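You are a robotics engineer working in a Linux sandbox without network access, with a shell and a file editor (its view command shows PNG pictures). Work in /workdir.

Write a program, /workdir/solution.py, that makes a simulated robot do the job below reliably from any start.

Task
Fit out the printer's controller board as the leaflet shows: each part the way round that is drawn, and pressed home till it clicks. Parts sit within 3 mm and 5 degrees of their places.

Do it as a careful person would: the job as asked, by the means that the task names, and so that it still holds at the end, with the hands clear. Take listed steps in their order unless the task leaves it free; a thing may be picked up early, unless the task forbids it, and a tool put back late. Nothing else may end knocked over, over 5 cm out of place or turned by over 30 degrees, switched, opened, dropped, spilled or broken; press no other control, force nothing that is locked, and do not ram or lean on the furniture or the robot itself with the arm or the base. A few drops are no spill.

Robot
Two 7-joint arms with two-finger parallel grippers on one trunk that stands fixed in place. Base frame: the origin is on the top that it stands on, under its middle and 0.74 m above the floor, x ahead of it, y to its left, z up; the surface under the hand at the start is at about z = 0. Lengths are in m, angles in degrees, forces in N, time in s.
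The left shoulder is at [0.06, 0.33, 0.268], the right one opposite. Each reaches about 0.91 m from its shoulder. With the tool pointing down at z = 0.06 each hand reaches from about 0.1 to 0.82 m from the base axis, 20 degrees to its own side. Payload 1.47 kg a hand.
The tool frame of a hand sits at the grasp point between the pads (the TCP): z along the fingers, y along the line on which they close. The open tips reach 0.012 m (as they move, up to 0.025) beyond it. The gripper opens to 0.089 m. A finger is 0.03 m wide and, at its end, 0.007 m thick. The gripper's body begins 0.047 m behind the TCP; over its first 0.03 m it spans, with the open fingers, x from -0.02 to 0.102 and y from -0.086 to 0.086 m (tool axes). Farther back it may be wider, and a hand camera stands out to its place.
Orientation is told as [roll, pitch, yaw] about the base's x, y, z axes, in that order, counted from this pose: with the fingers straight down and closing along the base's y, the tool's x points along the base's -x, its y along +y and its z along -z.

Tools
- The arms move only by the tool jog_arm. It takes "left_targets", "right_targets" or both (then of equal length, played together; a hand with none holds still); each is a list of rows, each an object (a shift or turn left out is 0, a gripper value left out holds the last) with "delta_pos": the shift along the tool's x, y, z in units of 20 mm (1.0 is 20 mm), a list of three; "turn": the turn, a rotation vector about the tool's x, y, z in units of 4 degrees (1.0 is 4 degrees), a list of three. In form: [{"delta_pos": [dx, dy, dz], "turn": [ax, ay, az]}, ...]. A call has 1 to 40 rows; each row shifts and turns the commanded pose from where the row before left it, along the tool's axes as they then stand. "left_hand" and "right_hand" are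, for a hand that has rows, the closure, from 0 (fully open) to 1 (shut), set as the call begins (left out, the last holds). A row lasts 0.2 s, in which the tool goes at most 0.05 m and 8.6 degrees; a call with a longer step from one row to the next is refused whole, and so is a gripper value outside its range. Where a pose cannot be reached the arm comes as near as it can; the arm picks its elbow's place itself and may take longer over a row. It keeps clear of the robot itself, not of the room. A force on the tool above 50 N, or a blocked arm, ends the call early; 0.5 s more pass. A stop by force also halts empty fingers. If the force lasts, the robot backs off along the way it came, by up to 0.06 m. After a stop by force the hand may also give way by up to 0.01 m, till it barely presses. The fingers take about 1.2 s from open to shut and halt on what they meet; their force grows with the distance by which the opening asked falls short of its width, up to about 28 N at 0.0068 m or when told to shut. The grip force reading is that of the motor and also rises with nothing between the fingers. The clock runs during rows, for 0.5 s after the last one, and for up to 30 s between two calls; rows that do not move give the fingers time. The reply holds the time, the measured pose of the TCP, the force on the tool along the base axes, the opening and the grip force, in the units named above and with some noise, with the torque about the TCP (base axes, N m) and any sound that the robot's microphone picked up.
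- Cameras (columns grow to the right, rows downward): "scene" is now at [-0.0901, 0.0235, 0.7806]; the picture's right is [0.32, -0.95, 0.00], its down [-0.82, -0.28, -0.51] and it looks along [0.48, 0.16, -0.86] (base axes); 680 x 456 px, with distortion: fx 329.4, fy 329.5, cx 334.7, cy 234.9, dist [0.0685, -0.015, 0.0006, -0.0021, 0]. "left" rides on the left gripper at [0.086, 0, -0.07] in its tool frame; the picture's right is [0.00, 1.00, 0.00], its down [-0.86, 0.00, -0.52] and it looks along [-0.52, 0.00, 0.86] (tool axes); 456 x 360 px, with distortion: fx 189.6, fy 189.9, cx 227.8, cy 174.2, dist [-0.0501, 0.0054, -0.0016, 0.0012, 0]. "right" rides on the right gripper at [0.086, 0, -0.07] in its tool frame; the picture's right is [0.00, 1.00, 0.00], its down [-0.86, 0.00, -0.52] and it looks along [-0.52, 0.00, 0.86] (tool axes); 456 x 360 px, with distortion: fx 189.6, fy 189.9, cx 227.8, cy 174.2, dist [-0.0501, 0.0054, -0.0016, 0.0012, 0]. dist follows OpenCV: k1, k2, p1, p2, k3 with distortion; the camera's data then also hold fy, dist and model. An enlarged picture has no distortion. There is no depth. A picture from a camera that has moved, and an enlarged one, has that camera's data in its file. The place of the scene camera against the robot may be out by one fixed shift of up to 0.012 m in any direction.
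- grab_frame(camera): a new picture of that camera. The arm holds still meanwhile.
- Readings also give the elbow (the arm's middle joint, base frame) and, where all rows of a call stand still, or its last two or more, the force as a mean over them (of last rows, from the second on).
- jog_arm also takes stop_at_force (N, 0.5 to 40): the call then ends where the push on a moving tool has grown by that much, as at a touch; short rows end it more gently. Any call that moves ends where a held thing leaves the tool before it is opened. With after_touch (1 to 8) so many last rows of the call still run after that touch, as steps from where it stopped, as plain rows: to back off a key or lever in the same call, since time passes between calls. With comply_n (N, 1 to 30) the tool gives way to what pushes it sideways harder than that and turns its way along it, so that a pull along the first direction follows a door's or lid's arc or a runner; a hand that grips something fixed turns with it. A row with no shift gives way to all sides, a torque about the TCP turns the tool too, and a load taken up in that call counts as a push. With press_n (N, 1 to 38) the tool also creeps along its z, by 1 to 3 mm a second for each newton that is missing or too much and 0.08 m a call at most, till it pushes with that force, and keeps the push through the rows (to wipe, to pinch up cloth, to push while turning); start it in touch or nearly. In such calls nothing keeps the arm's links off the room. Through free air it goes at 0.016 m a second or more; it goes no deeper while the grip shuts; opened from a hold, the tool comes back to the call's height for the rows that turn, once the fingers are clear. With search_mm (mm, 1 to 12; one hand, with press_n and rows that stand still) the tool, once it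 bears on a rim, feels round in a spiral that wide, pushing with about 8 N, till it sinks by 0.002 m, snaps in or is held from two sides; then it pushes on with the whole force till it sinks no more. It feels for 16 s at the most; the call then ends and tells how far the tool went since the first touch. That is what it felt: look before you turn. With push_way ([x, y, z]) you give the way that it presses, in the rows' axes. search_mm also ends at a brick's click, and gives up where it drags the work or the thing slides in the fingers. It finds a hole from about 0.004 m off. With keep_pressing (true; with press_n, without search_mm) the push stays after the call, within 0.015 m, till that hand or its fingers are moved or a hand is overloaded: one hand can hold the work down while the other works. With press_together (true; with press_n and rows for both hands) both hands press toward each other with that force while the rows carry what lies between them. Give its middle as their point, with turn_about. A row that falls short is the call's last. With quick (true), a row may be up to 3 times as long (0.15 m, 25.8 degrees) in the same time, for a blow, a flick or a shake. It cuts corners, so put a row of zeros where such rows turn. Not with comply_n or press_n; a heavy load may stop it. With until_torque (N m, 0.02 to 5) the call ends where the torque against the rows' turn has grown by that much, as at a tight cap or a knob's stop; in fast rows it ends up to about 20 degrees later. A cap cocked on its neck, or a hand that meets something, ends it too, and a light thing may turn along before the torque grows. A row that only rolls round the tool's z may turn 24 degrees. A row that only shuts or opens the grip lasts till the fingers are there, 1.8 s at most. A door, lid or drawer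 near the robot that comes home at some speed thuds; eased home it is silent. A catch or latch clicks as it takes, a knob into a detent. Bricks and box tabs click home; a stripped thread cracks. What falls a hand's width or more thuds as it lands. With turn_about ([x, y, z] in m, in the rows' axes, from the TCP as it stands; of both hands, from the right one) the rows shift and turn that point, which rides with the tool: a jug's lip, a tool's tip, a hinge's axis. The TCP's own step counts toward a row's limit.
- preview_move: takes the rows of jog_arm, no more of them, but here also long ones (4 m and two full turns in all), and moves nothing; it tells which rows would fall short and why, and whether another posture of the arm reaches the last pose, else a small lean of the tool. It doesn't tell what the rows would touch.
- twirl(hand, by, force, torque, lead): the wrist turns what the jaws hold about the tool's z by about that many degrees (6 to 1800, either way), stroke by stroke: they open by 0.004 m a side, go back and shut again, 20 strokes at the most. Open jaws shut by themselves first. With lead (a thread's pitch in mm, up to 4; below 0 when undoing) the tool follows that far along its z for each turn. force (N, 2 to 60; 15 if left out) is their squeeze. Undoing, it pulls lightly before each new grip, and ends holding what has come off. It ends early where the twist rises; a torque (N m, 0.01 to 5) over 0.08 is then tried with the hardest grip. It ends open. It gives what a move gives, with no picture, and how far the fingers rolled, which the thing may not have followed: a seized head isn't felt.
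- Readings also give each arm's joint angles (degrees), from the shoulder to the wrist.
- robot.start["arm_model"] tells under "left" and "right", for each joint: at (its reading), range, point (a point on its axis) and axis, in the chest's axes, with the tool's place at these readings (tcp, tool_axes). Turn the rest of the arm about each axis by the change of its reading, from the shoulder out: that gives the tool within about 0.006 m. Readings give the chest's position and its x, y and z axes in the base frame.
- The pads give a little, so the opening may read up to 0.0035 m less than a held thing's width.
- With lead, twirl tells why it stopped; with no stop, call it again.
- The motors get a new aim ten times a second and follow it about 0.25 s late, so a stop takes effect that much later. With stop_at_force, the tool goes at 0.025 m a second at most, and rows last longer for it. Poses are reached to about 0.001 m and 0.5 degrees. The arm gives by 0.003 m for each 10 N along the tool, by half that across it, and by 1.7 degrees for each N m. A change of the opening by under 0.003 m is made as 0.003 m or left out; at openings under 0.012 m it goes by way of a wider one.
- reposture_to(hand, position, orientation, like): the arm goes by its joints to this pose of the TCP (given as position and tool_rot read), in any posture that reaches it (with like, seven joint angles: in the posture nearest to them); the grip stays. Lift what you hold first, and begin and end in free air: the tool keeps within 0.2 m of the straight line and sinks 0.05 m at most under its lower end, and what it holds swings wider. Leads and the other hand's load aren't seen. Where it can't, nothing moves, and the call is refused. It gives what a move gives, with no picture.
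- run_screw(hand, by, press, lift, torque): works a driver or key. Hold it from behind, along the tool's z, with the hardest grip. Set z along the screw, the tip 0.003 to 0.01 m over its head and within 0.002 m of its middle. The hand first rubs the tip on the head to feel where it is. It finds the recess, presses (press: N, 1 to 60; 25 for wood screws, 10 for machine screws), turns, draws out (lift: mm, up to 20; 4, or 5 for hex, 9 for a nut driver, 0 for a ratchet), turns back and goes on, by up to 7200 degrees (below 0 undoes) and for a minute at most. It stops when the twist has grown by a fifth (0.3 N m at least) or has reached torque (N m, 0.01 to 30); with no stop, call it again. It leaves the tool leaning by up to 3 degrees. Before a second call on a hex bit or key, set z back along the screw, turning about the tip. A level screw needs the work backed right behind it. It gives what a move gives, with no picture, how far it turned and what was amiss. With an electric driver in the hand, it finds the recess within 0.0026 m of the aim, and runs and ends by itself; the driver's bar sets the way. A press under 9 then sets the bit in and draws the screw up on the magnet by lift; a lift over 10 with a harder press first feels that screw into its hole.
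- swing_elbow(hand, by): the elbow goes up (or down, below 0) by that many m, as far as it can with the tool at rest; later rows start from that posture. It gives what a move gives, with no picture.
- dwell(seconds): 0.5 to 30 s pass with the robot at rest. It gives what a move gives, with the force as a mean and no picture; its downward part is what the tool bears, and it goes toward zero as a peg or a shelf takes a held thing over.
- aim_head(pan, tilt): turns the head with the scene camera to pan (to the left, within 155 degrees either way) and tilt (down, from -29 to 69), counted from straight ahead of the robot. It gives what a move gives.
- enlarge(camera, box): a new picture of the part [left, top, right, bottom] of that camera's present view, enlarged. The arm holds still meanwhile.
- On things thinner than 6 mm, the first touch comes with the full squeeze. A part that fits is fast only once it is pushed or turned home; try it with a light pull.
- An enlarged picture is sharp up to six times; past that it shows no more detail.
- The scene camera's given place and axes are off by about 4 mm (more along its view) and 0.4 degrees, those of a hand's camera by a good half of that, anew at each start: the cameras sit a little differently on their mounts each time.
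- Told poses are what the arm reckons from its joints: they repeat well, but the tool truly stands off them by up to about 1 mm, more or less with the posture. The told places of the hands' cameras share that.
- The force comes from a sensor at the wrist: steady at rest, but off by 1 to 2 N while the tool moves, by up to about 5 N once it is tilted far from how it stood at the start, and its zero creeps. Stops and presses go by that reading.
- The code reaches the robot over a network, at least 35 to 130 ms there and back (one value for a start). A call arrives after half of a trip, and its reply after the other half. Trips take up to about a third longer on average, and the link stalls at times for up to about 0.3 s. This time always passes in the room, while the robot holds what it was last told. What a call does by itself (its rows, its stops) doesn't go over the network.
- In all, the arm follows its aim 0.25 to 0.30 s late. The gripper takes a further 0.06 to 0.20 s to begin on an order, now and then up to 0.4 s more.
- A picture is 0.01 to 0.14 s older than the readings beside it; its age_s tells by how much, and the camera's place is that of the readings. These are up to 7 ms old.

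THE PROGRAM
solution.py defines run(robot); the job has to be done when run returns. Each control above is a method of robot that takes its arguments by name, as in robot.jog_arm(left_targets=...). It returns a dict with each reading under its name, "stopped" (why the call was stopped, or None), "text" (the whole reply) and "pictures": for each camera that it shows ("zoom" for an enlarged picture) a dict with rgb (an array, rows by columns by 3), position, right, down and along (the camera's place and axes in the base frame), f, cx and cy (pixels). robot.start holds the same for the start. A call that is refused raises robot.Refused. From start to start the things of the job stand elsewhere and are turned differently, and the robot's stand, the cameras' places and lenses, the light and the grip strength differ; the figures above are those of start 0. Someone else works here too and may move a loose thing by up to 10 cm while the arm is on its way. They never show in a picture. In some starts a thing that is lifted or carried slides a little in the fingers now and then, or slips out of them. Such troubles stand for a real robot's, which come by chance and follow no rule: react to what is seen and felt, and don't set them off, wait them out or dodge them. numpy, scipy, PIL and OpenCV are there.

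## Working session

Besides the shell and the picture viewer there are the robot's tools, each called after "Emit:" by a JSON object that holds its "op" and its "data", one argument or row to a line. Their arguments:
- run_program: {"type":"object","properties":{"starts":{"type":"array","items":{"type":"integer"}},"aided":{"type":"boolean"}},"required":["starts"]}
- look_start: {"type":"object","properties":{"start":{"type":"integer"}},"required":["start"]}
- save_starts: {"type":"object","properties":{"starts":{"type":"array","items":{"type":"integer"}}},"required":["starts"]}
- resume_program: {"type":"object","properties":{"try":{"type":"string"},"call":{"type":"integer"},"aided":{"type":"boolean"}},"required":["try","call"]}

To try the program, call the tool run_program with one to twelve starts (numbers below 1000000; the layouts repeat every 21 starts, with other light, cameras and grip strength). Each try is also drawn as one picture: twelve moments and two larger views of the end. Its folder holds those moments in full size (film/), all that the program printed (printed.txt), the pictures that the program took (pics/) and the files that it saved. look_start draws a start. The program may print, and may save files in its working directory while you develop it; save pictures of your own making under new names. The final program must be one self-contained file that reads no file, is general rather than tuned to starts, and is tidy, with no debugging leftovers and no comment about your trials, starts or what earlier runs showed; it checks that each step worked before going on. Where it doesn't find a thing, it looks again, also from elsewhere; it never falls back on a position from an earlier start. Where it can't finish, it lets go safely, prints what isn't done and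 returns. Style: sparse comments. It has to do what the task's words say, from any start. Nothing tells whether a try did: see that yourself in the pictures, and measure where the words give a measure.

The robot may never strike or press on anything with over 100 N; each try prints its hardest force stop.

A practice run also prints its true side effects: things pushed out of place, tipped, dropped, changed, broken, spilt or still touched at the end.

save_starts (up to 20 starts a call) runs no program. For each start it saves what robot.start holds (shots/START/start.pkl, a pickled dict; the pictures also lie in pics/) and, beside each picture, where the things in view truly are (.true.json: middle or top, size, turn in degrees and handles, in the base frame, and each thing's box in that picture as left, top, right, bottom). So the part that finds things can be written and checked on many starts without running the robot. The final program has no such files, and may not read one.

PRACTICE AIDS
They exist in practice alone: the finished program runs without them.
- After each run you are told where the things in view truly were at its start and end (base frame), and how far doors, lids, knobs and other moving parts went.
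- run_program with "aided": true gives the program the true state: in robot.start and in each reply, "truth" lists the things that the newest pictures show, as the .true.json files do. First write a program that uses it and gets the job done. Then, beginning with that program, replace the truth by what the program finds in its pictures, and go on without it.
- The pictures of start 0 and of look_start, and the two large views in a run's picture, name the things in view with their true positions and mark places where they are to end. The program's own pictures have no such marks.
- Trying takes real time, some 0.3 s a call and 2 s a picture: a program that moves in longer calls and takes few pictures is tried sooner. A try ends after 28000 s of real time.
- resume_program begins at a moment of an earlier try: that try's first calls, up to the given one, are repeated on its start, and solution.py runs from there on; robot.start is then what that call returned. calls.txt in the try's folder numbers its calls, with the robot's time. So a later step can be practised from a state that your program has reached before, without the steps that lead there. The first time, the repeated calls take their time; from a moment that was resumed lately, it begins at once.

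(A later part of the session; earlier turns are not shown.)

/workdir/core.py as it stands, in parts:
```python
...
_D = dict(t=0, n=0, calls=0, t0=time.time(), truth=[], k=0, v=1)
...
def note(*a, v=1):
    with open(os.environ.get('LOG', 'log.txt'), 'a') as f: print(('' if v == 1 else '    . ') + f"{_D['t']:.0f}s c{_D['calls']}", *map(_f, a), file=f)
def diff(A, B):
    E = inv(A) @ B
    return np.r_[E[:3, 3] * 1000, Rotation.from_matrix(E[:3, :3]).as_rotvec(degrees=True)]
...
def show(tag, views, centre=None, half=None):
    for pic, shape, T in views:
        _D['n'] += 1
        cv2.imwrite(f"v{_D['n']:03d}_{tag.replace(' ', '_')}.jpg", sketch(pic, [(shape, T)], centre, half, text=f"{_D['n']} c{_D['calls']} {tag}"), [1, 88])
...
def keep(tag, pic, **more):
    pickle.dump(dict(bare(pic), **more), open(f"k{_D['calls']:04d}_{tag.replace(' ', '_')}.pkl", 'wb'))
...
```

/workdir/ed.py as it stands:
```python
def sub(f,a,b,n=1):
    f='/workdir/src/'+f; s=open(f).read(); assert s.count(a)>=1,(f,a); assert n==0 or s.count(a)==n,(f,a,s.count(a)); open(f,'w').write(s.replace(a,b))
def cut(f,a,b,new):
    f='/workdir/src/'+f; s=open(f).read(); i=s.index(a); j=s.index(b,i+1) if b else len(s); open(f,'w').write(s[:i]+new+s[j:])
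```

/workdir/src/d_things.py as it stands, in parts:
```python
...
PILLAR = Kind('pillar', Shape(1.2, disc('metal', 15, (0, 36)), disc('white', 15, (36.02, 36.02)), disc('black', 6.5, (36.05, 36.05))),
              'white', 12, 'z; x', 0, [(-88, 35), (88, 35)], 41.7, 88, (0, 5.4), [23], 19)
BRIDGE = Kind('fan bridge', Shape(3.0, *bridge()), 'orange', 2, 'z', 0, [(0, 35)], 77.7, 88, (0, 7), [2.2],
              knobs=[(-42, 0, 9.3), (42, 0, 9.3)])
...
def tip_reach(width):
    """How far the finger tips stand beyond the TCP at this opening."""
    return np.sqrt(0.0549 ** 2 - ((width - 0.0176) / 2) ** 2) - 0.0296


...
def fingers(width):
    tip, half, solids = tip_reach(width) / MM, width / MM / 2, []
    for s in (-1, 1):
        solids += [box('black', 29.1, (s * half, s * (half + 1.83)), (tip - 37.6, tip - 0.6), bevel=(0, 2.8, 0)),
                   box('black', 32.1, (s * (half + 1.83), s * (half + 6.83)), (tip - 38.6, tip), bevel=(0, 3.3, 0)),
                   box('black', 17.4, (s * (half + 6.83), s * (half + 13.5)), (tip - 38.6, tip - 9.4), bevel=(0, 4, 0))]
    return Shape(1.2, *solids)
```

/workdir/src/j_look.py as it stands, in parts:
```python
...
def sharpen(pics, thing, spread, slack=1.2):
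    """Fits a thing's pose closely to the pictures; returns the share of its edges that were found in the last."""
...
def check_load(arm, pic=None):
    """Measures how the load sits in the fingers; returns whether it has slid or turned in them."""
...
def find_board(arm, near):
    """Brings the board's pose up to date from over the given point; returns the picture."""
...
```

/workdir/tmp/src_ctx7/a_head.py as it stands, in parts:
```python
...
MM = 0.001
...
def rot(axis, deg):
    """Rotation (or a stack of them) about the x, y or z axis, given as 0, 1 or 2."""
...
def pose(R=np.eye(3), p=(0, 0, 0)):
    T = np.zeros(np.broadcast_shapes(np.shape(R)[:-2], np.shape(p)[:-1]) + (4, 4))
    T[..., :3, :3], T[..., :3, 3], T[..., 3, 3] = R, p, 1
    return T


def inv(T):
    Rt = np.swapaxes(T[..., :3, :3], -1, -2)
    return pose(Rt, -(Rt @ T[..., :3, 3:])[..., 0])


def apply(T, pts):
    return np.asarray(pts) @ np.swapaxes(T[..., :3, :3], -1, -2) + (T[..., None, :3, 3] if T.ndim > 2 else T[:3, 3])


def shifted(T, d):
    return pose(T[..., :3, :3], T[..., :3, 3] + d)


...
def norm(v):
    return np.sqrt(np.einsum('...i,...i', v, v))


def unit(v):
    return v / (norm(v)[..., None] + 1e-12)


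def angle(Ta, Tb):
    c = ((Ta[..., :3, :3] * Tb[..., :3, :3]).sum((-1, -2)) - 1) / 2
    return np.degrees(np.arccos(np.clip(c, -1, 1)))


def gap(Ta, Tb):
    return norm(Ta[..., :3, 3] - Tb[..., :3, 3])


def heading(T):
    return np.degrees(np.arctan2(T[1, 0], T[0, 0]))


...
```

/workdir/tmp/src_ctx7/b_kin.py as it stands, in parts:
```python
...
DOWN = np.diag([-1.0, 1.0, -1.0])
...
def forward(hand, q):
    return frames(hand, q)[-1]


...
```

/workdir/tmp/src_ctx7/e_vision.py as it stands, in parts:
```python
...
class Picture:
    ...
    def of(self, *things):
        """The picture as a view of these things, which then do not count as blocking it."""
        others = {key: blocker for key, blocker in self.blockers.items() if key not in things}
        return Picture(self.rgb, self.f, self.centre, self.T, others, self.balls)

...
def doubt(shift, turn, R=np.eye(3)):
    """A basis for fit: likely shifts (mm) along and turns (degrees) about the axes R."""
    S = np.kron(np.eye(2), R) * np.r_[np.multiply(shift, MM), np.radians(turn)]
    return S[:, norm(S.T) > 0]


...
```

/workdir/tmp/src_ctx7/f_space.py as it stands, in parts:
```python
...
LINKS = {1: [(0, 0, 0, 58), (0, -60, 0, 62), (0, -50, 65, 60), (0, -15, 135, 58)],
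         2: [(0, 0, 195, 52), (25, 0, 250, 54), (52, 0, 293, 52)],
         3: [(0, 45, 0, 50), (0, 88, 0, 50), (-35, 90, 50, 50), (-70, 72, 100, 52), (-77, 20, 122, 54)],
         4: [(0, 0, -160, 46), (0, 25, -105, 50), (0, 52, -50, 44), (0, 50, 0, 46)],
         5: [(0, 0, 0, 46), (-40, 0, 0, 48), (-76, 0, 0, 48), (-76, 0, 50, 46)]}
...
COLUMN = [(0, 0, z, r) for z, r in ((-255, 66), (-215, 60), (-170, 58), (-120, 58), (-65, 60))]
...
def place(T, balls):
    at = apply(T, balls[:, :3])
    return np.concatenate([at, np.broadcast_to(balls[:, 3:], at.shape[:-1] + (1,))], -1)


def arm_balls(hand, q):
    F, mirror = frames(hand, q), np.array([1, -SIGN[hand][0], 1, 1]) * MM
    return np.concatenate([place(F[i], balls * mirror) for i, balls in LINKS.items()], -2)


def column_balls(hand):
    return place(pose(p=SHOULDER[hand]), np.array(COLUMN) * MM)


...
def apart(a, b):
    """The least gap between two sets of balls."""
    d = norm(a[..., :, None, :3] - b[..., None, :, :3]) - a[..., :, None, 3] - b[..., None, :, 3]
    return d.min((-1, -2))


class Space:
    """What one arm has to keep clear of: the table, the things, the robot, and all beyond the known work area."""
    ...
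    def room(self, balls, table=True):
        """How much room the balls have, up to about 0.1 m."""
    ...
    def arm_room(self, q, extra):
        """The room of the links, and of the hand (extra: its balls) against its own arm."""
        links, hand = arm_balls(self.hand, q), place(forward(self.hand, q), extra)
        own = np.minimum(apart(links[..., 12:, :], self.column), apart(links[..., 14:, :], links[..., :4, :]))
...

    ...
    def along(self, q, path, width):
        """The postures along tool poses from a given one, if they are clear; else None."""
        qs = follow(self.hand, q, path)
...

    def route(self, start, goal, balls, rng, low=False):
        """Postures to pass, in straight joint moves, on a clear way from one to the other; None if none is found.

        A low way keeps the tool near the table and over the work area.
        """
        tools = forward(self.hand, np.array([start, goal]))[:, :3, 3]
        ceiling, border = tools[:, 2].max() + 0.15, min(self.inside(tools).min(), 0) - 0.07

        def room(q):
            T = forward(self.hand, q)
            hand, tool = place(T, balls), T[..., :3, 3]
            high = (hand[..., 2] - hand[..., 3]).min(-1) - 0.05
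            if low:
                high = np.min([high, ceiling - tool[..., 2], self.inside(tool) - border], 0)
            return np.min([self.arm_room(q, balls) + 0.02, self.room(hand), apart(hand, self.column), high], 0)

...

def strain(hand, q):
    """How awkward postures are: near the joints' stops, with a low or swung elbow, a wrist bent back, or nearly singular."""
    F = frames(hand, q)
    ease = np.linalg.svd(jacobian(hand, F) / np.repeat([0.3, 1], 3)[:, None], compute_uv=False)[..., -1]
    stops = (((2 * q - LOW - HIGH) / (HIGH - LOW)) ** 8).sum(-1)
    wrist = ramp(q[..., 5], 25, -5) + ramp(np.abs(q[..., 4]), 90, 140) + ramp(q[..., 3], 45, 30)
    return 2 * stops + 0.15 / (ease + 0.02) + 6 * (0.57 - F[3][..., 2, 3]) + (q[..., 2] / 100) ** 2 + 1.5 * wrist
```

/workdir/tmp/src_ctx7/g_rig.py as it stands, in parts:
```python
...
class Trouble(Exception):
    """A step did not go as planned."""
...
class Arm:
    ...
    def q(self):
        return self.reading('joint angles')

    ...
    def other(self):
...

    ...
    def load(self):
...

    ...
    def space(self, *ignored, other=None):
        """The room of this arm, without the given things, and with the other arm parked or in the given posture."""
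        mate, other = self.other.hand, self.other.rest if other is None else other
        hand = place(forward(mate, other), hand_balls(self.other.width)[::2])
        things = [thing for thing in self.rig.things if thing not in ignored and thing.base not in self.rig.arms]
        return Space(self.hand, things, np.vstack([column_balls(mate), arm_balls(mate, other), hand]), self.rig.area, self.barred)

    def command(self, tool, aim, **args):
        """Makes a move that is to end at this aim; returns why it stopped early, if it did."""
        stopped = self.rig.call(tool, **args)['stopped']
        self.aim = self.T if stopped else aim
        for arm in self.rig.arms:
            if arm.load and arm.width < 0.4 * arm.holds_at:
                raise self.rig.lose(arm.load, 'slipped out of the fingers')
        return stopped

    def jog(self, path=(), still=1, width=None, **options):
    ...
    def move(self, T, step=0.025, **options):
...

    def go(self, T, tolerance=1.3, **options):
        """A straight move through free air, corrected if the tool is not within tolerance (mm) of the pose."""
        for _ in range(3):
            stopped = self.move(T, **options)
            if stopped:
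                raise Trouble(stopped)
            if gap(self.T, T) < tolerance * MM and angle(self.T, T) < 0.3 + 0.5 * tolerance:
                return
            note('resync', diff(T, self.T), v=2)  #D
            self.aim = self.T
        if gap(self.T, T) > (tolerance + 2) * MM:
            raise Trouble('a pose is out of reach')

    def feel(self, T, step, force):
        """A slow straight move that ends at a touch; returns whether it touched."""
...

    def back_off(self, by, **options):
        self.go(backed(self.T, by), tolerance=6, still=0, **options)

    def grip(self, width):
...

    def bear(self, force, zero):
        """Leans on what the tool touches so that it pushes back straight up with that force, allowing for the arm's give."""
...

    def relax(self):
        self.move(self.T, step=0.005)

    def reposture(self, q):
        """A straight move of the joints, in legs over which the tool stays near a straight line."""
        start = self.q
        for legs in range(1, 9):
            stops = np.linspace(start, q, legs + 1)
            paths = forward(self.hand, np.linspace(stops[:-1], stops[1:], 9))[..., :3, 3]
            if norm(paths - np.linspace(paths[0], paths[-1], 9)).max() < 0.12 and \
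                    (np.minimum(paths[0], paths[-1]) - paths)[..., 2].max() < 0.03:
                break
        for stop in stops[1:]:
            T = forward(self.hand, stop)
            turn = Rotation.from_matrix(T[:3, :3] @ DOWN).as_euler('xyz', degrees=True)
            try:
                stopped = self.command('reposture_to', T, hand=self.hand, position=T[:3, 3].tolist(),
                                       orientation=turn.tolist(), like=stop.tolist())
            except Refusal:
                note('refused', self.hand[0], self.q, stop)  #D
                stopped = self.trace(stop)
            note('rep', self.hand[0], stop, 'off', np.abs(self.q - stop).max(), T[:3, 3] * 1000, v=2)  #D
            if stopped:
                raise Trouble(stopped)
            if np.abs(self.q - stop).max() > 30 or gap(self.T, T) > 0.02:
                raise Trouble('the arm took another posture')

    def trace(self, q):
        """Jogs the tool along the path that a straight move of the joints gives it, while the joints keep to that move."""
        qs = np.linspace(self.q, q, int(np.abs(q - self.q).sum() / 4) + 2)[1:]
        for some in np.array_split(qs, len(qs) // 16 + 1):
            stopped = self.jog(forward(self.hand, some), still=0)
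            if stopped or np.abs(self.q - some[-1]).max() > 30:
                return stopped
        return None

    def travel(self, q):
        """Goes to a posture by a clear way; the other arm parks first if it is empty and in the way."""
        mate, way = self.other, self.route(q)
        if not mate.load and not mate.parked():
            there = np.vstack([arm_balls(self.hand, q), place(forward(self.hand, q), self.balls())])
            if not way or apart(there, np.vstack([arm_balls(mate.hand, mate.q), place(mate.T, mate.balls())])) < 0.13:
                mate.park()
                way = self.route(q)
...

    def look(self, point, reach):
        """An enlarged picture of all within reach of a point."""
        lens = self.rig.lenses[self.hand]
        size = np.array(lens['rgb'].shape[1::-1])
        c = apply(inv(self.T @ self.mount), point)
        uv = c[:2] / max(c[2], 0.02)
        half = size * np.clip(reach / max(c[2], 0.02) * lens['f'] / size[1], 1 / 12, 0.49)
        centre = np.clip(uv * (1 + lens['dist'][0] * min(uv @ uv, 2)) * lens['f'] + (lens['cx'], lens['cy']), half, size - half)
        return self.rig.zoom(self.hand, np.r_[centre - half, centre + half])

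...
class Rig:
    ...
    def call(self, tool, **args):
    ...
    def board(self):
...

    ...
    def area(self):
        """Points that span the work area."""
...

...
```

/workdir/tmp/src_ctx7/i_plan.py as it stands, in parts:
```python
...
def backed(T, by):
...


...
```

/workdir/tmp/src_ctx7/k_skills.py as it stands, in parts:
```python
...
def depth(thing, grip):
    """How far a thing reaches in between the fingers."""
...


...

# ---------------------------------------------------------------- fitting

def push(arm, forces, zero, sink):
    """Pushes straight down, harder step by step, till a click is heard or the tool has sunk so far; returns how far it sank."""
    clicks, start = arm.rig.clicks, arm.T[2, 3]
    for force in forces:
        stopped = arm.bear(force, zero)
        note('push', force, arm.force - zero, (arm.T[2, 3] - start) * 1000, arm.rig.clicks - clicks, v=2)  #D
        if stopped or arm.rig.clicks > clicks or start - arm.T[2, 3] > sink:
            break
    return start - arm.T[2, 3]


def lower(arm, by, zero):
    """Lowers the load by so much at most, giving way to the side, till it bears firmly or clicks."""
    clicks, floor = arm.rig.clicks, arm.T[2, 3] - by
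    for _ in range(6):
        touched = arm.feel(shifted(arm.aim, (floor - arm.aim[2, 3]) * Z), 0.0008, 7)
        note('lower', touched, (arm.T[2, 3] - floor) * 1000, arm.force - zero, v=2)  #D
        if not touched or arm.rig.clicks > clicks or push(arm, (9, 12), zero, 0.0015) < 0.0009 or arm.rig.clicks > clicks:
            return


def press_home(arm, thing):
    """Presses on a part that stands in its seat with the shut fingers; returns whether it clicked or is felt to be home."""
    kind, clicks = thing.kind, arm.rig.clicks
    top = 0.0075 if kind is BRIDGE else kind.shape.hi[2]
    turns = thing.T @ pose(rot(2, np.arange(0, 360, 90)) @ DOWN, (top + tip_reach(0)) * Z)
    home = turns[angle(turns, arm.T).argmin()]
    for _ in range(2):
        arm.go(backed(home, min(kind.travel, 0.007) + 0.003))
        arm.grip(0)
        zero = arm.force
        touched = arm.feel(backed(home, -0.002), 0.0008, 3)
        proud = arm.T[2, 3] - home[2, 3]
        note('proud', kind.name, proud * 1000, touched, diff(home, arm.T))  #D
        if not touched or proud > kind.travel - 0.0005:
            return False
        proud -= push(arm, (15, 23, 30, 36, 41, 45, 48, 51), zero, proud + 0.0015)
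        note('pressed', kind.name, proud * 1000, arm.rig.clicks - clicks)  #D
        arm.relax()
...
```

```bash
cd /workdir && cat fake.py | head -150; grep -c refused runs/023_*/log.txt
```

```text
import os,sys
s=int(sys.argv[1]); os.environ['LOG']=f'tmp/fake{s}.log'; open(os.environ['LOG'],'w')
from dv import *
import core,traceback
rig=world(s); rig.unseen=np.zeros((0,3))
for t in rig.all(CARD): t.rebase(rig.all(HOLDER)[0]); t.vague=True
for a in rig.arms: a.aim=a.T
rig.extent=rig.area
HI=[]
class R:
    class Refused(Exception): pass
    start=rig.robot.start; t=0
    def out(self,**k): return dict(stopped=None,t=self.t,**k)
    def jog_arm(self,**k):
        for a in rig.arms:
            rows=k.get(a.hand+'_targets')
            if not rows: continue
            assert 1<=len(rows)<=40,len(rows)
            T=a.aim; path=[]; w=a.width; stop=None
            for r in rows:
                d=np.array(r.get('delta_pos',[0,0,0]))*.02; v=np.array(r.get('turn',[0,0,0]))*4
                assert norm(d)<=.05 and norm(v)<=8.6,(d,v)
                T=T@pose(Rotation.from_rotvec(v,degrees=True).as_matrix(),d); path.append(T)
                if 'stop_at_force' in k and a.load:
                    P=T@a.load.own; K=a.load.kind; f=(inv(rig.board.T)@P)[:3,3]; off=min(norm((f-S[:3,3])[:2]) for S in K.seats)
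                    under=(K.seats[0][2,3]+(K.travel if off>.002 else .0002)-f[2]) if off<.01 else -apply(P,corners(K.shape.lo,K.shape.hi))[:,2].min()
                    if under>0: path[-1]=shifted(T,under*Z); stop='line'; break
            qs=follow(a.hand,a.q,path)
            if qs is None: note('FOLLOW FAILS'); qs=[a.q]
            setq(a,qs[-1]); c=k.get(a.hand+'_hand')
            if c is not None: w=OPEN*(1-c) if c<1 else core._D.pop('expect',0.0)
            rig.read[a.hand+'_width']=w; self.t+=.6+.2*len(rows)+(.6 if c==1 else 0)
        return dict(stopped=stop,t=self.t)
    def reposture_to(self,hand,position,orientation,like):
        if rig.arms[HANDS.index(hand)].load: HI.append((position[2],np.array(like)))
        a=rig.arms[HANDS.index(hand)]; w=a.width; self.t+=.85+np.abs(a.q-like).max()/45
        setq(a,np.array(like)); rig.read[hand+'_width']=w; return self.out()
    def enlarge(self,camera,box):
        self.t+=.1; return self.out(pictures=dict(zoom=dict(rig.lenses[camera])))
    def aim_head(self,**k): return self.out()
rig.robot=R()
sh=core.shut
def shut(arm,thing,grip): core._D['expect']=grip.width; sh(arm,thing,grip)
def push(arm,*a): arm.rig.clicks+=arm.load.kind is not PILLAR; return 0
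def fu(rig,pic,thing,radius): thing.vague=False; return True
def rc(rig,card):
    arm=vantage(rig,card.middle,0.2,heading(card.T)+np.array([90,65,115,-90,-65,-115])); assert arm; card.vague=False
core.shut,core.push,core.follow_up,core.read_card=shut,push,fu,rc
core.sharpen=lambda *a,**k:1.0; core.check_load=lambda *a:False; core.shake_in=lambda p,t,b:t.T; core.keep=core.show=lambda *a,**k:None; core.bare=lambda p:0
out=[]
for kind in STEPS:
    for seat in kind.seats:
        t0,c0=time.process_time(),rig.robot.t
        try: fill(rig,kind,seat); ok=''
        except Trouble as e: ok='!'+str(e); finish(rig)
        out.append(f'{kind.name[:4]} {rig.robot.t-c0:.0f}/{time.process_time()-t0:.0f}{ok}')
finish(rig)
L=open(os.environ['LOG']).read()
print(s,' '.join(out),'T',int(rig.robot.t),'lay',L.count(' lay '),'trouble',L.count('TROUBLE'),'follow',L.count('FOLLOW'),'zmax %.2f'%max(h[0] for h in HI),'bent',sum(h[1][5]<0 or abs(h[1][4])>130 for h in HI))
runs/023_start0/log.txt:4
runs/023_start1/log.txt:2
runs/023_start10/log.txt:0
runs/023_start15/log.txt:0
runs/023_start16/log.txt:15
runs/023_start17/log.txt:7
runs/023_start18/log.txt:3
runs/023_start2/log.txt:0
runs/023_start3/log.txt:0
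runs/023_start5/log.txt:8
runs/023_start7/log.txt:1
runs/023_start9/log.txt:0
```

```bash
cd /workdir && grep -h -B4 "another posture" runs/023_*/log.txt | cut -c1-200 | grep -v "^--" | awk '/refused/{r=1} /another posture/{print (r?"after refusal":"direct"), prev; r=0} {prev=$0}' | cut -c1-170 | head -30; grep -h "refused" runs/023_*/log.txt | cut -c1-150 | head -40
```

```text
after refusal     . 345s c210 rep l [-54.8 -31.2 27.1 154.6 -163.0 -54.7 77.9] off 85.43 [217.5 370.1 159.6]
after refusal     . 362s c215 rep l [79.7 20.7 -95.7 135.6 -113.1 -49.0 41.1] off 52.00 [456.0 243.6 169.1]
direct     . 243s c145 rep l [24.1 -0.7 -32.6 127.2 34.0 57.8 -80.2] off 33.69 [513.3 302.4 190.9]
after refusal     . 410s c262 rep r [61.9 35.7 1.1 78.5 -0.6 65.1 100.0] off 121.33 [351.4 236.4 159.7]
after refusal     . 418s c264 rep r [-11.5 15.3 66.9 94.8 14.8 72.6 122.2] off 48.28 [342.1 131.2 346.8]
after refusal     . 431s c268 rep r [14.0 15.5 30.7 88.2 34.9 75.7 100.2] off 37.72 [389.3 143.9 360.1]
after refusal     . 974s c645 rep l [9.8 -16.4 10.8 157.7 89.0 45.4 -128.4] off 101.39 [378.6 88.8 158.2]
after refusal     . 987s c649 rep l [54.5 -28.4 -9.4 149.5 91.0 14.4 -105.8] off 56.17 [389.6 7.4 302.8]
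after refusal     . 996s c651 rep l [16.2 -21.8 -7.1 163.1 56.1 56.3 -116.0] off 92.40 [300.7 145.6 133.0]
after refusal     . 1003s c653 rep l [14.9 -12.2 -1.6 158.0 97.7 56.3 -160.0] off 88.15 [389.2 85.1 174.0]
after refusal     . 1418s c935 rep l [29.4 -23.0 -14.7 100.6 79.5 49.4 -10.6] off 242.76 [493.4 114.4 735.4]
direct     . 1426s c939 rep l [98.8 -30.9 -62.6 84.0 -66.3 -47.2 -133.2] off 50.72 [376.4 188.1 918.0]
after refusal     . 1476s c965 rep l [30.5 -22.9 -16.1 100.6 79.0 49.4 -96.8] off 243.13 [497.0 118.7 733.1]
after refusal     . 1511s c984 rep l [64.3 17.7 -73.5 131.3 -71.0 30.7 -52.2] off 61.28 [571.3 491.3 185.7]
after refusal     . 1092s c761 rep l [-52.1 -50.5 57.0 146.1 -137.1 -73.1 20.6] off 95.56 [234.0 193.0 183.7]
after refusal     . 1106s c765 rep l [6.9 -31.6 14.2 152.6 -102.9 -24.2 5.1] off 47.12 [356.4 49.6 275.9]
after refusal     . 1113s c767 rep l [98.4 -39.0 -44.2 159.9 49.3 -40.4 -42.8] off 86.48 [440.2 72.4 322.0]
after refusal     . 398s c248 rep r [62.2 2.4 -15.9 122.5 72.1 60.6 -91.1] off 44.19 [291.5 157.3 273.3]
after refusal     . 548s c336 rep l [-100.0 -51.1 58.2 150.3 -135.0 -69.6 53.2] off 68.04 [270.1 369.5 160.7]
after refusal     . 1408s c932 rep l [26.3 -27.0 -29.5 90.4 67.1 41.6 -114.3] off 30.52 [504.0 361.2 828.8]
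direct     . 1600s c1044 rep l [-3.9 -24.0 -18.0 70.3 44.0 83.0 -114.3] off 30.14 [398.9 353.6 810.2]
direct     . 758s c621 rep l [105.3 -58.6 4.8 88.2 -0.3 108.1 15.0] off 118.68 [3.1 241.1 669.1]
338s c208 refused l [-20.2 -13.5 0.5 143.9 -56.5 8.2 60.5] [-54.8 -31.2 27.1 154.6 -163.0 -54.7 77.9]
346s c211 refused l [-1.5 -23.4 -17.6 154.7 -77.6 -5.3 41.3] [79.7 20.7 -95.7 135.6 -113.1 -49.0 41.1]
510s c312 refused l [-21.2 -40.9 33.3 160.4 -68.8 -5.3 39.6] [-110.9 -48.0 55.1 152.6 -138.4 -66.6 32.8]
789s c508 refused r [62.6 14.0 -28.4 124.1 73.6 49.7 76.3] [68.1 60.0 -4.5 36.6 3.9 83.4 36.4]
343s c231 refused l [28.2 30.9 8.8 94.5 37.9 14.2 3.2] [33.7 5.6 22.1 130.6 95.7 -12.6 -39.4]
356s c235 refused l [32.6 4.2 22.4 136.4 73.9 -12.0 -17.1] [41.2 -17.5 35.7 159.7 143.1 -32.6 -72.4]
399s c259 refused r [-41.9 -24.1 68.0 139.8 80.4 68.8 164.3] [61.9 35.7 1.1 78.5 -0.6 65.1 100.0]
410s c262 refused r [-59.4 -11.3 95.1 112.1 56.2 76.1 130.4] [-11.5 15.3 66.9 94.8 14.8 72.6 122.2]
418s c264 refused r [-59.8 -10.2 98.0 98.9 44.7 82.7 114.3] [14.0 15.5 30.7 88.2 34.9 75.7 100.2]
557s c364 refused r [38.7 -4.7 9.4 134.8 -66.1 18.6 17.9] [-1.8 -37.1 16.6 167.5 -129.9 -32.3 109.3]
962s c642 refused l [135.3 -47.8 -42.6 164.9 144.5 -59.7 -81.5] [9.8 -16.4 10.8 157.7 89.0 45.4 -128.4]
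976s c646 refused l [110.8 -67.2 -30.7 163.5 115.3 -53.4 -99.6] [54.5 -28.4 -9.4 149.5 91.0 14.4 -105.8]
987s c649 refused l [110.7 -55.4 -42.0 152.9 83.4 -34.0 -104.7] [16.2 -21.8 -7.1 163.1 56.1 56.3 -116.0]
996s c651 refused l [108.6 -59.9 -47.7 147.8 97.9 -29.3 -146.7] [14.9 -12.2 -1.6 158.0 97.7 56.3 -160.0]
1084s c712 refused r [35.8 -12.1 27.8 134.0 -90.7 5.6 -36.6] [20.6 -42.6 35.1 161.6 -144.6 -33.8 -18.1]
1401s c930 refused l [19.2 -12.0 0.6 40.1 0.0 149.9 -118.5] [24.3 -17.5 -7.1 70.4 39.7 99.6 -64.5]
1461s c961 refused l [23.2 -12.3 -1.6 40.5 -0.8 149.8 -108.3] [26.8 -17.6 -8.8 70.5 39.1 99.6 -102.5]
1501s c981 refused l [76.7 31.2 -119.4 140.1 -106.4 -22.9 -17.7] [64.3 17.7 -73.5 131.3 -71.0 30.7 -52.2]
1513s c987 refused l [60.0 67.8 -98.5 119.9 -106.9 -30.6 7.9] [55.4 41.6 -73.6 124.4 -79.2 -12.7 42.6]
1523s c990 refused l [57.9 55.0 -82.0 120.8 -84.3 -25.3 56.0] [50.8 15.4 -48.8 128.9 -51.4 5.2 77.3]
1583s c1026 refused l [54.7 -26.0 -30.7 146.1 98.4 4.5 6.0] [107.6 -50.7 -60.3 148.7 133.7 -69.5 42.6]
520s c364 refused r [20.2 -11.8 -0.1 39.6 0.1 150.2 79.9] [0.3 -27.3 10.8 97.8 45.8 84.1 77.7]
1083s c759 refused l [-25.2 -17.1 33.3 145.5 -80.7 4.6 47.1] [-52.1 -50.5 57.0 146.1 -137.1 -73.1 20.6]
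1092s c761 refused l [43.5 -33.7 -21.1 162.6 -51.8 11.9 -35.4] [6.9 -31.6 14.2 152.6 -102.9 -24.2 5.1]
1106s c765 refused l [54.0 -38.9 -23.6 163.4 -66.8 2.9 -39.6] [98.4 -39.0 -44.2 159.9 49.3 -40.4 -42.8]
1113s c767 refused l [68.3 -34.4 -35.1 159.1 -37.2 -21.1 -14.4] [94.4 -38.2 -45.3 151.9 53.1 -44.1 59.2]
1128s c771 refused l [81.5 -32.5 -37.2 153.8 47.2 -37.6 69.8] [120.6 -42.0 -55.4 144.6 143.4 -67.0 132.9]
1190s c832 refused l [114.3 -28.8 -55.0 142.2 95.5 -12.3 -48.0] [103.0 -8.9 -61.1 148.2 50.5 59.8 -56.6]
379s c243 refused r [136.1 17.4 -98.6 133.2 26.2 92.6 20.4] [62.2 2.4 -15.9 122.5 72.1 60.6 -91.1]
524s c330 refused l [-13.3 -20.8 4.9 144.8 6.8 29.2 51.3] [-61.3 -26.7 30.4 160.1 -81.1 -20.3 63.8]
540s c334 refused l [-38.5 -25.4 12.7 166.2 -55.7 -11.9 37.4] [-100.0 -51.1 58.2 150.3 -135.0 -69.6 53.2]
606s c404 refused l [20.2 -11.9 -0.1 39.9 0.0 150.0 -118.1] [60.9 -19.9 -14.3 79.4 50.2 82.1 -95.7]
633s c417 refused l [140.3 -32.8 -40.6 158.2 152.9 -51.5 -52.3] [71.8 -8.1 -23.5 144.8 110.6 12.6 -4.1]
1112s c733 refused l [115.1 20.2 -78.3 128.3 25.7 50.7 160.8] [59.6 11.4 -42.8 112.2 50.5 84.4 13.5]
1326s c877 refused r [64.6 21.6 5.4 97.1 2.4 61.3 26.3] [70.0 24.7 4.5 95.5 -2.1 60.2 11.6]
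1395s c928 refused l [-20.1 -15.3 -18.7 61.3 30.2 99.6 -116.6] [26.3 -27.0 -29.5 90.4 67.1 41.6 -114.3]
1425s c945 refused l [105.4 -38.0 -47.5 147.0 149.2 -65.3 -127.0] [108.5 -4.5 -33.1 133.7 74.3 -6.9 -83.1]
1440s c949 refused l [108.3 -4.6 -32.9 133.7 74.6 -7.1 -83.1] [99.3 10.4 -38.5 126.4 28.0 33.0 -50.0]
1526s c996 refused r [31.0 13.4 6.7 115.6 38.5 63.3 117.4] [69.2 25.6 5.3 94.0 -2.6 61.8 11.6]
650s c504 refused r [81.8 89.7 -154.7 147.4 29.4 118.9 -82.6] [101.6 29.7 -86.3 86.5 3.5 139.7 -86.7]
```

```bash
cd /workdir && cp -r src tmp/src_ctx8 && cat ed.py && cat > tmp/e1.py <<'EOF'
from ed import *
g='src/g_rig.py'
sub(g,'''        stopped = self.rig.call(tool, **args)['stopped']
        self.aim = self.T if stopped else aim
''','''        reply = self.rig.call(tool, **args)
        stopped = reply['stopped']
        self.aim = self.T if stopped or any('out of reach' in key for key in reply) else aim
''')
sub(g,'''            stopped = self.move(T, **options)
            if stopped:
                raise Trouble(stopped)
            if gap(self.T, T) < tolerance''','''            self.toward(T, **options)
            if gap(self.T, T) < tolerance''')
sub(g,'''    def go(self, T, tolerance=1.3, **options):
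''','''    def toward(self, T, **options):
        """A straight move through free air, as far as the arm gets."""
        stopped = self.move(T, **options)
        if stopped:
            self.barred.append(self.q)
            raise Trouble(stopped)

    def go(self, T, tolerance=1.3, **options):
''')
sub(g,'''            raise Trouble('a pose is out of reach')
''','''            self.barred.append(self.q)
            raise Trouble('a pose is out of reach')
''')
sub(g,'''    def back_off(self, by, **options):
        self.go(backed(self.T, by), tolerance=6, still=0, **options)
''','''    def back_off(self, by):
        self.toward(backed(self.T, by), still=0)
''')
sub(g,'''    def relax(self):
''','''    def rock(self, about, by):
        """Tips the tool to and fro about the x and the y axis of a frame, without lifting it."""
        tips = [pose(rot(axis, side * by)) for axis in (0, 1) for side in (1, 1, 0, -1, -1, 0)]
        return self.jog([about @ tip @ inv(about) @ self.aim for tip in tips], still=2)

    def relax(self):
''')
cut(g,'    def reposture(self, q):','    def look(self, point, reach):','''    def reposture(self, q):
        """A straight move of the joints; returns whether the robot took it on."""
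        T = forward(self.hand, q)
        turn = Rotation.from_matrix(T[:3, :3] @ DOWN).as_euler('xyz', degrees=True)
        try:
            stopped = self.command('reposture_to', T, hand=self.hand, position=T[:3, 3].tolist(),
                                   orientation=turn.tolist(), like=q.tolist())
        except Refusal:
            note('refused', self.hand[0], self.q, q)  #D
            return False
        note('rep', self.hand[0], q, 'off', np.abs(self.q - q).max(), T[:3, 3] * 1000, v=2)  #D
        if stopped:
            raise Trouble(stopped)
        return True

    def edge_on(self, q):
        """Gets part of the way along a move of the joints that the robot refuses as a whole."""
        step = q - self.q
        while np.abs(step).max() > 20:
            step = step / 2
            if self.reposture(self.q + step):
                return
        note('trace', step)  #D
        stopped = self.jog(forward(self.hand, self.q + np.linspace(0, step, 13)[1:]), stop_at_force=10)
        if stopped:
            raise Trouble(stopped)

    def wend(self, q):
        """Goes to a posture by a clear way, and finds a new one where the robot refuses a leg or strays from it."""
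        refused = []
        for _ in range(14):
            way = 0 < len(refused) < 3 and self.route(q, refused) or self.route(q)
            if not way:
                break
            for stop in [stop for a, b in zip([self.q, *way], way) for stop in legs(self.hand, a, b)]:
                if not self.reposture(stop):
                    refused.append((self.q, stop))
                    if len(refused) > 2:
                        self.edge_on(stop)
                    break
                if np.abs(self.q - stop).max() > 25:
                    break
            if np.abs(self.q - q).max() <= 25 and gap(self.T, forward(self.hand, q)) < 0.015 and angle(self.T, forward(self.hand, q)) < 4:
                return
        raise Trouble('there is no clear way for the arm')

    def route(self, q, shunned=()):
        balls, space = self.balls(), self.space(other=self.other.q)
        tips = [[x, 0, 0.012, self.width / 2 + 0.016] for x in (-0.006, 0.006)]
        find = functools.partial(space.route, self.q, q, np.vstack([balls[balls[:, 3] > 0.01], tips]), self.rig.rng, shunned)
        return self.load and find(low=True) or find()

    def travel(self, q):
        """Goes to a posture; the other arm parks first if it is empty and in the way."""
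        mate = self.other
        if not mate.load and not mate.parked():
            there = np.vstack([arm_balls(self.hand, q), place(forward(self.hand, q), self.balls())])
            if apart(there, np.vstack([arm_balls(mate.hand, mate.q), place(mate.T, mate.balls())])) < 0.2 or not self.route(q):
                mate.park()
        self.barred.append(q)
        self.wend(q)
        self.barred.pop()

    def parked(self):
        return np.abs(self.q - self.rest)[:6].max() <= 25

    def park(self):
        if not self.parked():
            self.wend(np.r_[self.rest[:6], np.clip(self.q[6], -120, 120)])

''')
sub(g,'''        return Space(self.hand, things, np.vstack([column_balls(mate), arm_balls(mate, other), hand]), self.rig.area, self.barred)
''','''        balls = np.vstack([column_balls(mate), arm_balls(mate, other), hand])
        # The robot keeps its arms well off each other's shoulder.
        balls[:len(COLUMN) + len(LINKS[1]), 3] += 0 if self.rig.troubles % 2 else 0.015
        return Space(self.hand, things, balls, self.rig.area, self.barred)
''')
f='src/f_space.py'
sub(f,'''    def route(self, start, goal, balls, rng, low=False):''','''    def route(self, start, goal, balls, rng, shunned=(), low=False):''')
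sub(f,'''        A low way keeps the tool near the table and over the work area.
''','''        It keeps away from the middles of the shunned moves. A low way keeps the tool near the table and over the work area.
''')
sub(f,'''            return np.min([self.arm_room(q, balls) + 0.02''','''            for a, b in shunned:
                high = np.where(norm(q - (a + b) / 2) < 0.35 * norm(b - a), -1, high)
            return np.min([self.arm_room(q, balls) + 0.02''')
sub(f,'''def strain(hand, q):''','''def legs(hand, start, goal):
    """Stops along a straight move of the joints, between which the tool stays near a straight line."""
    for count in range(1, 9):
        stops = np.linspace(start, goal, count + 1)
        paths = forward(hand, np.linspace(stops[:-1], stops[1:], 9))[..., :3, 3]
        sag = (np.minimum(paths[0], paths[-1]) - paths)[..., 2].max()
        if norm(paths - np.linspace(paths[0], paths[-1], 9)).max() < 0.12 and sag < 0.03:
            break
    return stops[1:]


def strain(hand, q):''')
EOF
python tmp/e1.py; sed -n 1,5p src/g_rig.py; grep -n "back_off\|tolerance" src/*.py
```

```text
def sub(f,a,b,n=1):
    f='/workdir/src/'+f; s=open(f).read(); assert s.count(a)>=1,(f,a); assert n==0 or s.count(a)==n,(f,a,s.count(a)); open(f,'w').write(s.replace(a,b))
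def cut(f,a,b,new):
    f='/workdir/src/'+f; s=open(f).read(); i=s.index(a); j=s.index(b,i+1) if b else len(s); open(f,'w').write(s[:i]+new+s[j:])


# ---------------------------------------------------------------- the robot

class Trouble(Exception):
src/g_rig.py:93:    def go(self, T, tolerance=1.3, **options):
src/g_rig.py:94:        """A straight move through free air, corrected if the tool is not within tolerance (mm) of the pose."""
src/g_rig.py:99:            if gap(self.T, T) < tolerance * MM and angle(self.T, T) < 0.3 + 0.5 * tolerance:
src/g_rig.py:103:        if gap(self.T, T) > (tolerance + 2) * MM:
src/g_rig.py:114:    def back_off(self, by, **options):
src/g_rig.py:115:        self.go(backed(self.T, by), tolerance=6, still=0, **options)
src/k_skills.py:32:        arm.go(over, tolerance=4, still=0)
src/k_skills.py:51:    arm.go(shifted(arm.T, 0.1 * Z), tolerance=5, step=0.02)
src/k_skills.py:106:    giver.back_off(0.09)
src/k_skills.py:127:    arm.back_off(0.1)
src/k_skills.py:208:        return arm.back_off(0.062)
src/k_skills.py:236:            arm.go(shifted(arm.T, (0.005 - min(height(), 0)) * Z), tolerance=3, step=0.004)
src/k_skills.py:243:            arm.back_off(inmost + 0.005)
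src/k_skills.py:250:        arm.back_off(0.08)
src/l_main.py:28:                arm.back_off(0.08)Traceback (most recent call last):
  File "/workdir/tmp/e1.py", line 3, in <module>
    sub(g,'''        stopped = self.rig.call(tool, **args)['stopped']
    ~~~^^^^^^^^^^^^^^^^^^^^^^^^^^^^^^^^^^^^^^^^^^^^^^^^^^^^^^^^^^^^^^
            self.aim = self.T if stopped else aim
            ^^^^^^^^^^^^^^^^^^^^^^^^^^^^^^^^^^^^^
    ...<2 lines>...
            self.aim = self.T if stopped or any('out of reach' in key for key in reply) else aim
            ^^^^^^^^^^^^^^^^^^^^^^^^^^^^^^^^^^^^^^^^^^^^^^^^^^^^^^^^^^^^^^^^^^^^^^^^^^^^^^^^^^^^
    ''')
    ^^^^
  File "/workdir/ed.py", line 2, in sub
    f='/workdir/src/'+f; s=open(f).read(); assert s.count(a)>=1,(f,a); assert n==0 or s.count(a)==n,(f,a,s.count(a)); open(f,'w').write(s.replace(a,b))
                           ~~~~^^^
FileNotFoundError: [Errno 2] No such file or directory: '/workdir/src/src/g_rig.py'
```

```bash
cd /workdir && sed -i "s#'src/g_rig.py'#'g_rig.py'#; s#'src/f_space.py'#'f_space.py'#; s/stop).max() > 25/stop).max() > 30/; s/q).max() <= 25 and/q).max() <= 30 and/; s/\[:6\].max() <= 25/[:6].max() < 15/" tmp/e1.py && python tmp/e1.py && cat > tmp/e2.py <<'EOF'
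from ed import *
k='k_skills.py'
sub(k,'''    arm.go(shifted(arm.T, 0.1 * Z), tolerance=5, step=0.02)
''','''    arm.toward(shifted(arm.T, 0.1 * Z), step=0.02)
''')
cut(k,'# ---------------------------------------------------------------- fitting',None,'''# ---------------------------------------------------------------- fitting

def push(arm, forces, zero, sink, rocking=None):
    """Pushes straight down, harder step by step, till a click is heard or the tool has sunk so far; returns how far it sank.

    rocking is a frame about which the tool tips to and fro at each step, which frees a part that is wedged.
    """
    clicks, start = arm.rig.clicks, arm.T[2, 3]
    for force, rock in itertools.product(forces, range(1 + (rocking is not None))):
        stopped = arm.rock(rocking, 2) if rock else arm.bear(force, zero)
        note('rock' if rock else 'push', force, arm.force - zero, (arm.T[2, 3] - start) * 1000, arm.rig.clicks - clicks, v=2)  #D
        if stopped or arm.rig.clicks > clicks or start - arm.T[2, 3] > sink:
            break
    return start - arm.T[2, 3]


def lower(arm, by, zero):
    """Lowers the load by so much at most, giving way to the side, till it bears firmly or clicks."""
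    clicks, floor = arm.rig.clicks, arm.T[2, 3] - by
    for _ in range(6):
        touched = arm.feel(shifted(arm.aim, (floor - arm.aim[2, 3]) * Z), 0.0008, 7)
        note('lower', touched, (arm.T[2, 3] - floor) * 1000, arm.force - zero, v=2)  #D
        if not touched or arm.rig.clicks > clicks or push(arm, (9, 12), zero, 0.0015) < 0.0009 or arm.rig.clicks > clicks:
            return


def press_home(arm, thing):
    """Presses on a part that stands in its seat with the shut fingers; returns whether it clicked or is felt to be home."""
    kind, clicks = thing.kind, arm.rig.clicks
    top = 0.0075 if kind is BRIDGE else kind.shape.hi[2]
    turns = thing.T @ pose(rot(2, np.arange(0, 360, 90)) @ DOWN, (top + tip_reach(0)) * Z)
    home = turns[angle(turns, arm.T).argmin()]
    for attempt in range(3):
        arm.go(backed(home, kind.travel + 0.003))
        arm.grip(0)
        zero = arm.force
        touched = arm.feel(backed(home, -0.002), 0.0008, 3)
        proud = arm.T[2, 3] - home[2, 3]
        note('proud', kind.name, proud * 1000, touched, diff(home, arm.T))  #D
        if not touched or proud > kind.travel + 0.0005:
            return False
        if attempt:
            proud -= push(arm, (12, 20, 28, 36), zero, proud + 0.0015, shifted(thing.T, (top + proud) * Z))
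        if arm.rig.clicks == clicks:
            proud -= push(arm, (15, 23, 30, 36, 41, 45, 48, 51)[3 * bool(attempt):], zero, proud + 0.0025)
        note('pressed', kind.name, proud * 1000, arm.rig.clicks - clicks)  #D
        arm.relax()
        if arm.rig.clicks > clicks:
            return True
    return abs(proud) < 0.0012


class Fitting:
    """The fitting of the part that an arm holds into the seat at T."""

    def __init__(self, arm, T):
        self.arm, self.thing, self.kind, self.board = arm, arm.load, arm.load.kind, arm.rig.board
        self.seat = inv(self.board.T) @ T
        self.clicks, self.zero = arm.rig.clicks, None

    @property
    def rim(self):
        return self.board.T @ shifted(self.seat, self.kind.travel * Z)

    @property
    def height(self):
        """How far the part's foot is above the rim."""
        return (self.thing.T - self.rim)[2, 3]

    @property
    def clicked(self):
        return self.arm.rig.clicks > self.clicks

    def over(self, height, aside=np.zeros(3)):
        """The pose of the tool that holds the part so high over the rim, and so far aside in the board's axes."""
        return shifted(self.rim, self.board.T[:3, :3] @ (aside + height * Z)) @ inv(self.thing.own)

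    def close_up(self):
        pic = self.arm.look(apply(self.rim, 0.01 * Z), self.kind.shape.radius + 0.018)
        keep('seat ' + self.kind.name, pic, T0=self.board.T, tool=self.arm.T, held=self.thing.own, seat=self.seat)  #D
        return pic

    def fit_board(self, pics, spread):
        pics[-1].blockers[self.thing] = self.thing.shape, self.thing.T
        if sharpen(pics, self.board, spread) < 0.35 and not self.kind.large:
            raise Trouble('the board is not where it was')

    def land(self, wide):
        """Sets the foot on the rim, beside the seat: that gives the depth, which one camera can't tell closely.

        Returns False if the part has moved in the fingers.
        """
        arm, thing, beside = self.arm, self.thing, self.kind.beside
        arm.go(self.over(0.009, beside), still=2)
        self.zero, close = arm.force, self.close_up()
        if check_load(arm, close):
            return False
        self.fit_board([wide, close], doubt((1, 1, 0.7), (0.15, 0.15, 0.5)))
        arm.go(self.over(0.007, beside))
        if not arm.feel(self.over(-0.004, beside), 0.0006, 2.5) or self.height > 0.0055:
            raise Trouble(f'the {self.kind.name} does not land on the rim of its seat')
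        note('rim', self.kind.name, arm.hand, self.height * 1000)  #D
        thing.T = shifted(thing.T, -self.height * Z)
        return True

    def enter(self, nudge):
        """Lines the part up with its seat and pushes it in as far as the fingers' hold allows; returns whether it stands."""
        arm, thing, kind = self.arm, self.thing, self.kind
        close = self.close_up()
        sharpen([close], thing, doubt((1, 0.5, 0.05), (1, 2, 1), arm.T[:3, :3]))
        self.fit_board([close], doubt((1, 1, 0), (0, 0, 0.15)))
        aside = nudge * unit((inv(self.board.T) @ arm.T)[:3, 0] * (1, 1, 0))
        arm.jog([shifted(arm.aim, (0.002 - self.height) * Z), self.over(0.002, aside)])
        note('aim', diff(self.over(0.002, aside), arm.T), v=2)  #D
        lower(arm, kind.travel + 0.004, self.zero)
        note('lowered', kind.name, self.height * 1000, 'of', kind.travel * 1000, diff(self.over(self.height), arm.T), arm.force - self.zero, arm.rig.clicks - self.clicks)  #D
        firm = 0.002 - kind.travel if kind is PILLAR else -0.0025
        for _ in range(3):
            if self.height < -0.0006 and not self.clicked:
                if self.height > firm - 0.0005:
                    push(arm, (15, 18, 21, 24), self.zero, self.height - firm + 0.0008, self.rim)
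                elif kind is not PILLAR:
                    push(arm, (17,), self.zero, 1)
            arm.relax()
            if self.clicked:
                return True
            check_load(arm)
            note('in', kind.name, self.height * 1000, diff(self.board.T @ self.seat, thing.T))  #D
            if not firm < self.height < -0.0006:
                break
        return -0.003 - kind.travel < self.height < (firm if kind is PILLAR else -0.0017) and angle(thing.T, self.rim) < 8

    def let_go(self):
        """Leaves the part in its seat, and presses it home unless it has clicked or needs no pressing."""
        arm, thing = self.arm, self.thing
        inmost, standing = depth(thing, arm.hold), thing.T
        thing.base, thing.own = self.board, self.seat
        try:
            arm.grip(arm.width + 0.005)
            if not self.clicked and self.kind is not PILLAR:
                arm.back_off(inmost + 0.005)
                if not press_home(arm, thing):
                    raise Trouble(f'the {self.kind.name} does not click home')
        except Trouble:
            thing.base, thing.own = None, standing
            raise
        finally:
            arm.back_off(0.08)


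def peek(arm, T):
    """Shifts a wide load across the board, so that the hand's camera sees past it."""
    for by in (0.07, -0.12):
        path = shifted(arm.T, np.linspace(0, by, 4)[:, None] * arm.rig.board.T[:3, 1])
        space = arm.space(other=arm.other.q)
        if space.room(place(path, arm.balls())).min() > 0.01 and space.along(arm.q, path, arm.width) is not None:
            return arm.toward(path[-1])


def insert(arm, T, q):
    """Sets the load into its seat, which is at T, and presses it home."""
    fitting, thing, kind = Fitting(arm, T), arm.load, arm.load.kind
    arm.travel(q)
    above, slid = arm.T, check_load(arm)
    if kind.large:
        peek(arm, T)
    wide = find_board(arm, arm.rig.board.middle if kind.large else T[:3, 3])
    if slid or gap(above, fitting.over(0.07)) > 0.025 or angle(above, fitting.over(0)) > 10:
        return
    if kind.large:
        arm.toward(above, still=0)
    thing.misses += 1
    if not fitting.land(wide):
        return arm.back_off(0.062)
    if not any(fitting.enter(nudge * MM) for nudge in (0, 0.9, -0.9)):
        arm.toward(shifted(arm.T, (0.005 - min(fitting.height, 0)) * Z), step=0.004)
        raise Trouble(f'the {kind.name} does not go in')
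    fitting.let_go()
    show('fitted', [(arm.look(thing.middle, kind.shape.radius + 0.01).of(thing), thing.shape, thing.T)])  #D
    note('FITTED', kind.name, [(t['name'], t['centre'], t['yaw'], t['tilt']) for t in _D['truth'] if norm(np.array(t['centre']) - thing.middle) < 0.012], thing.middle * 1000, heading(thing.T))  #D
''')
EOF
python tmp/e2.py && python build.py
```

```text
(no output)
```

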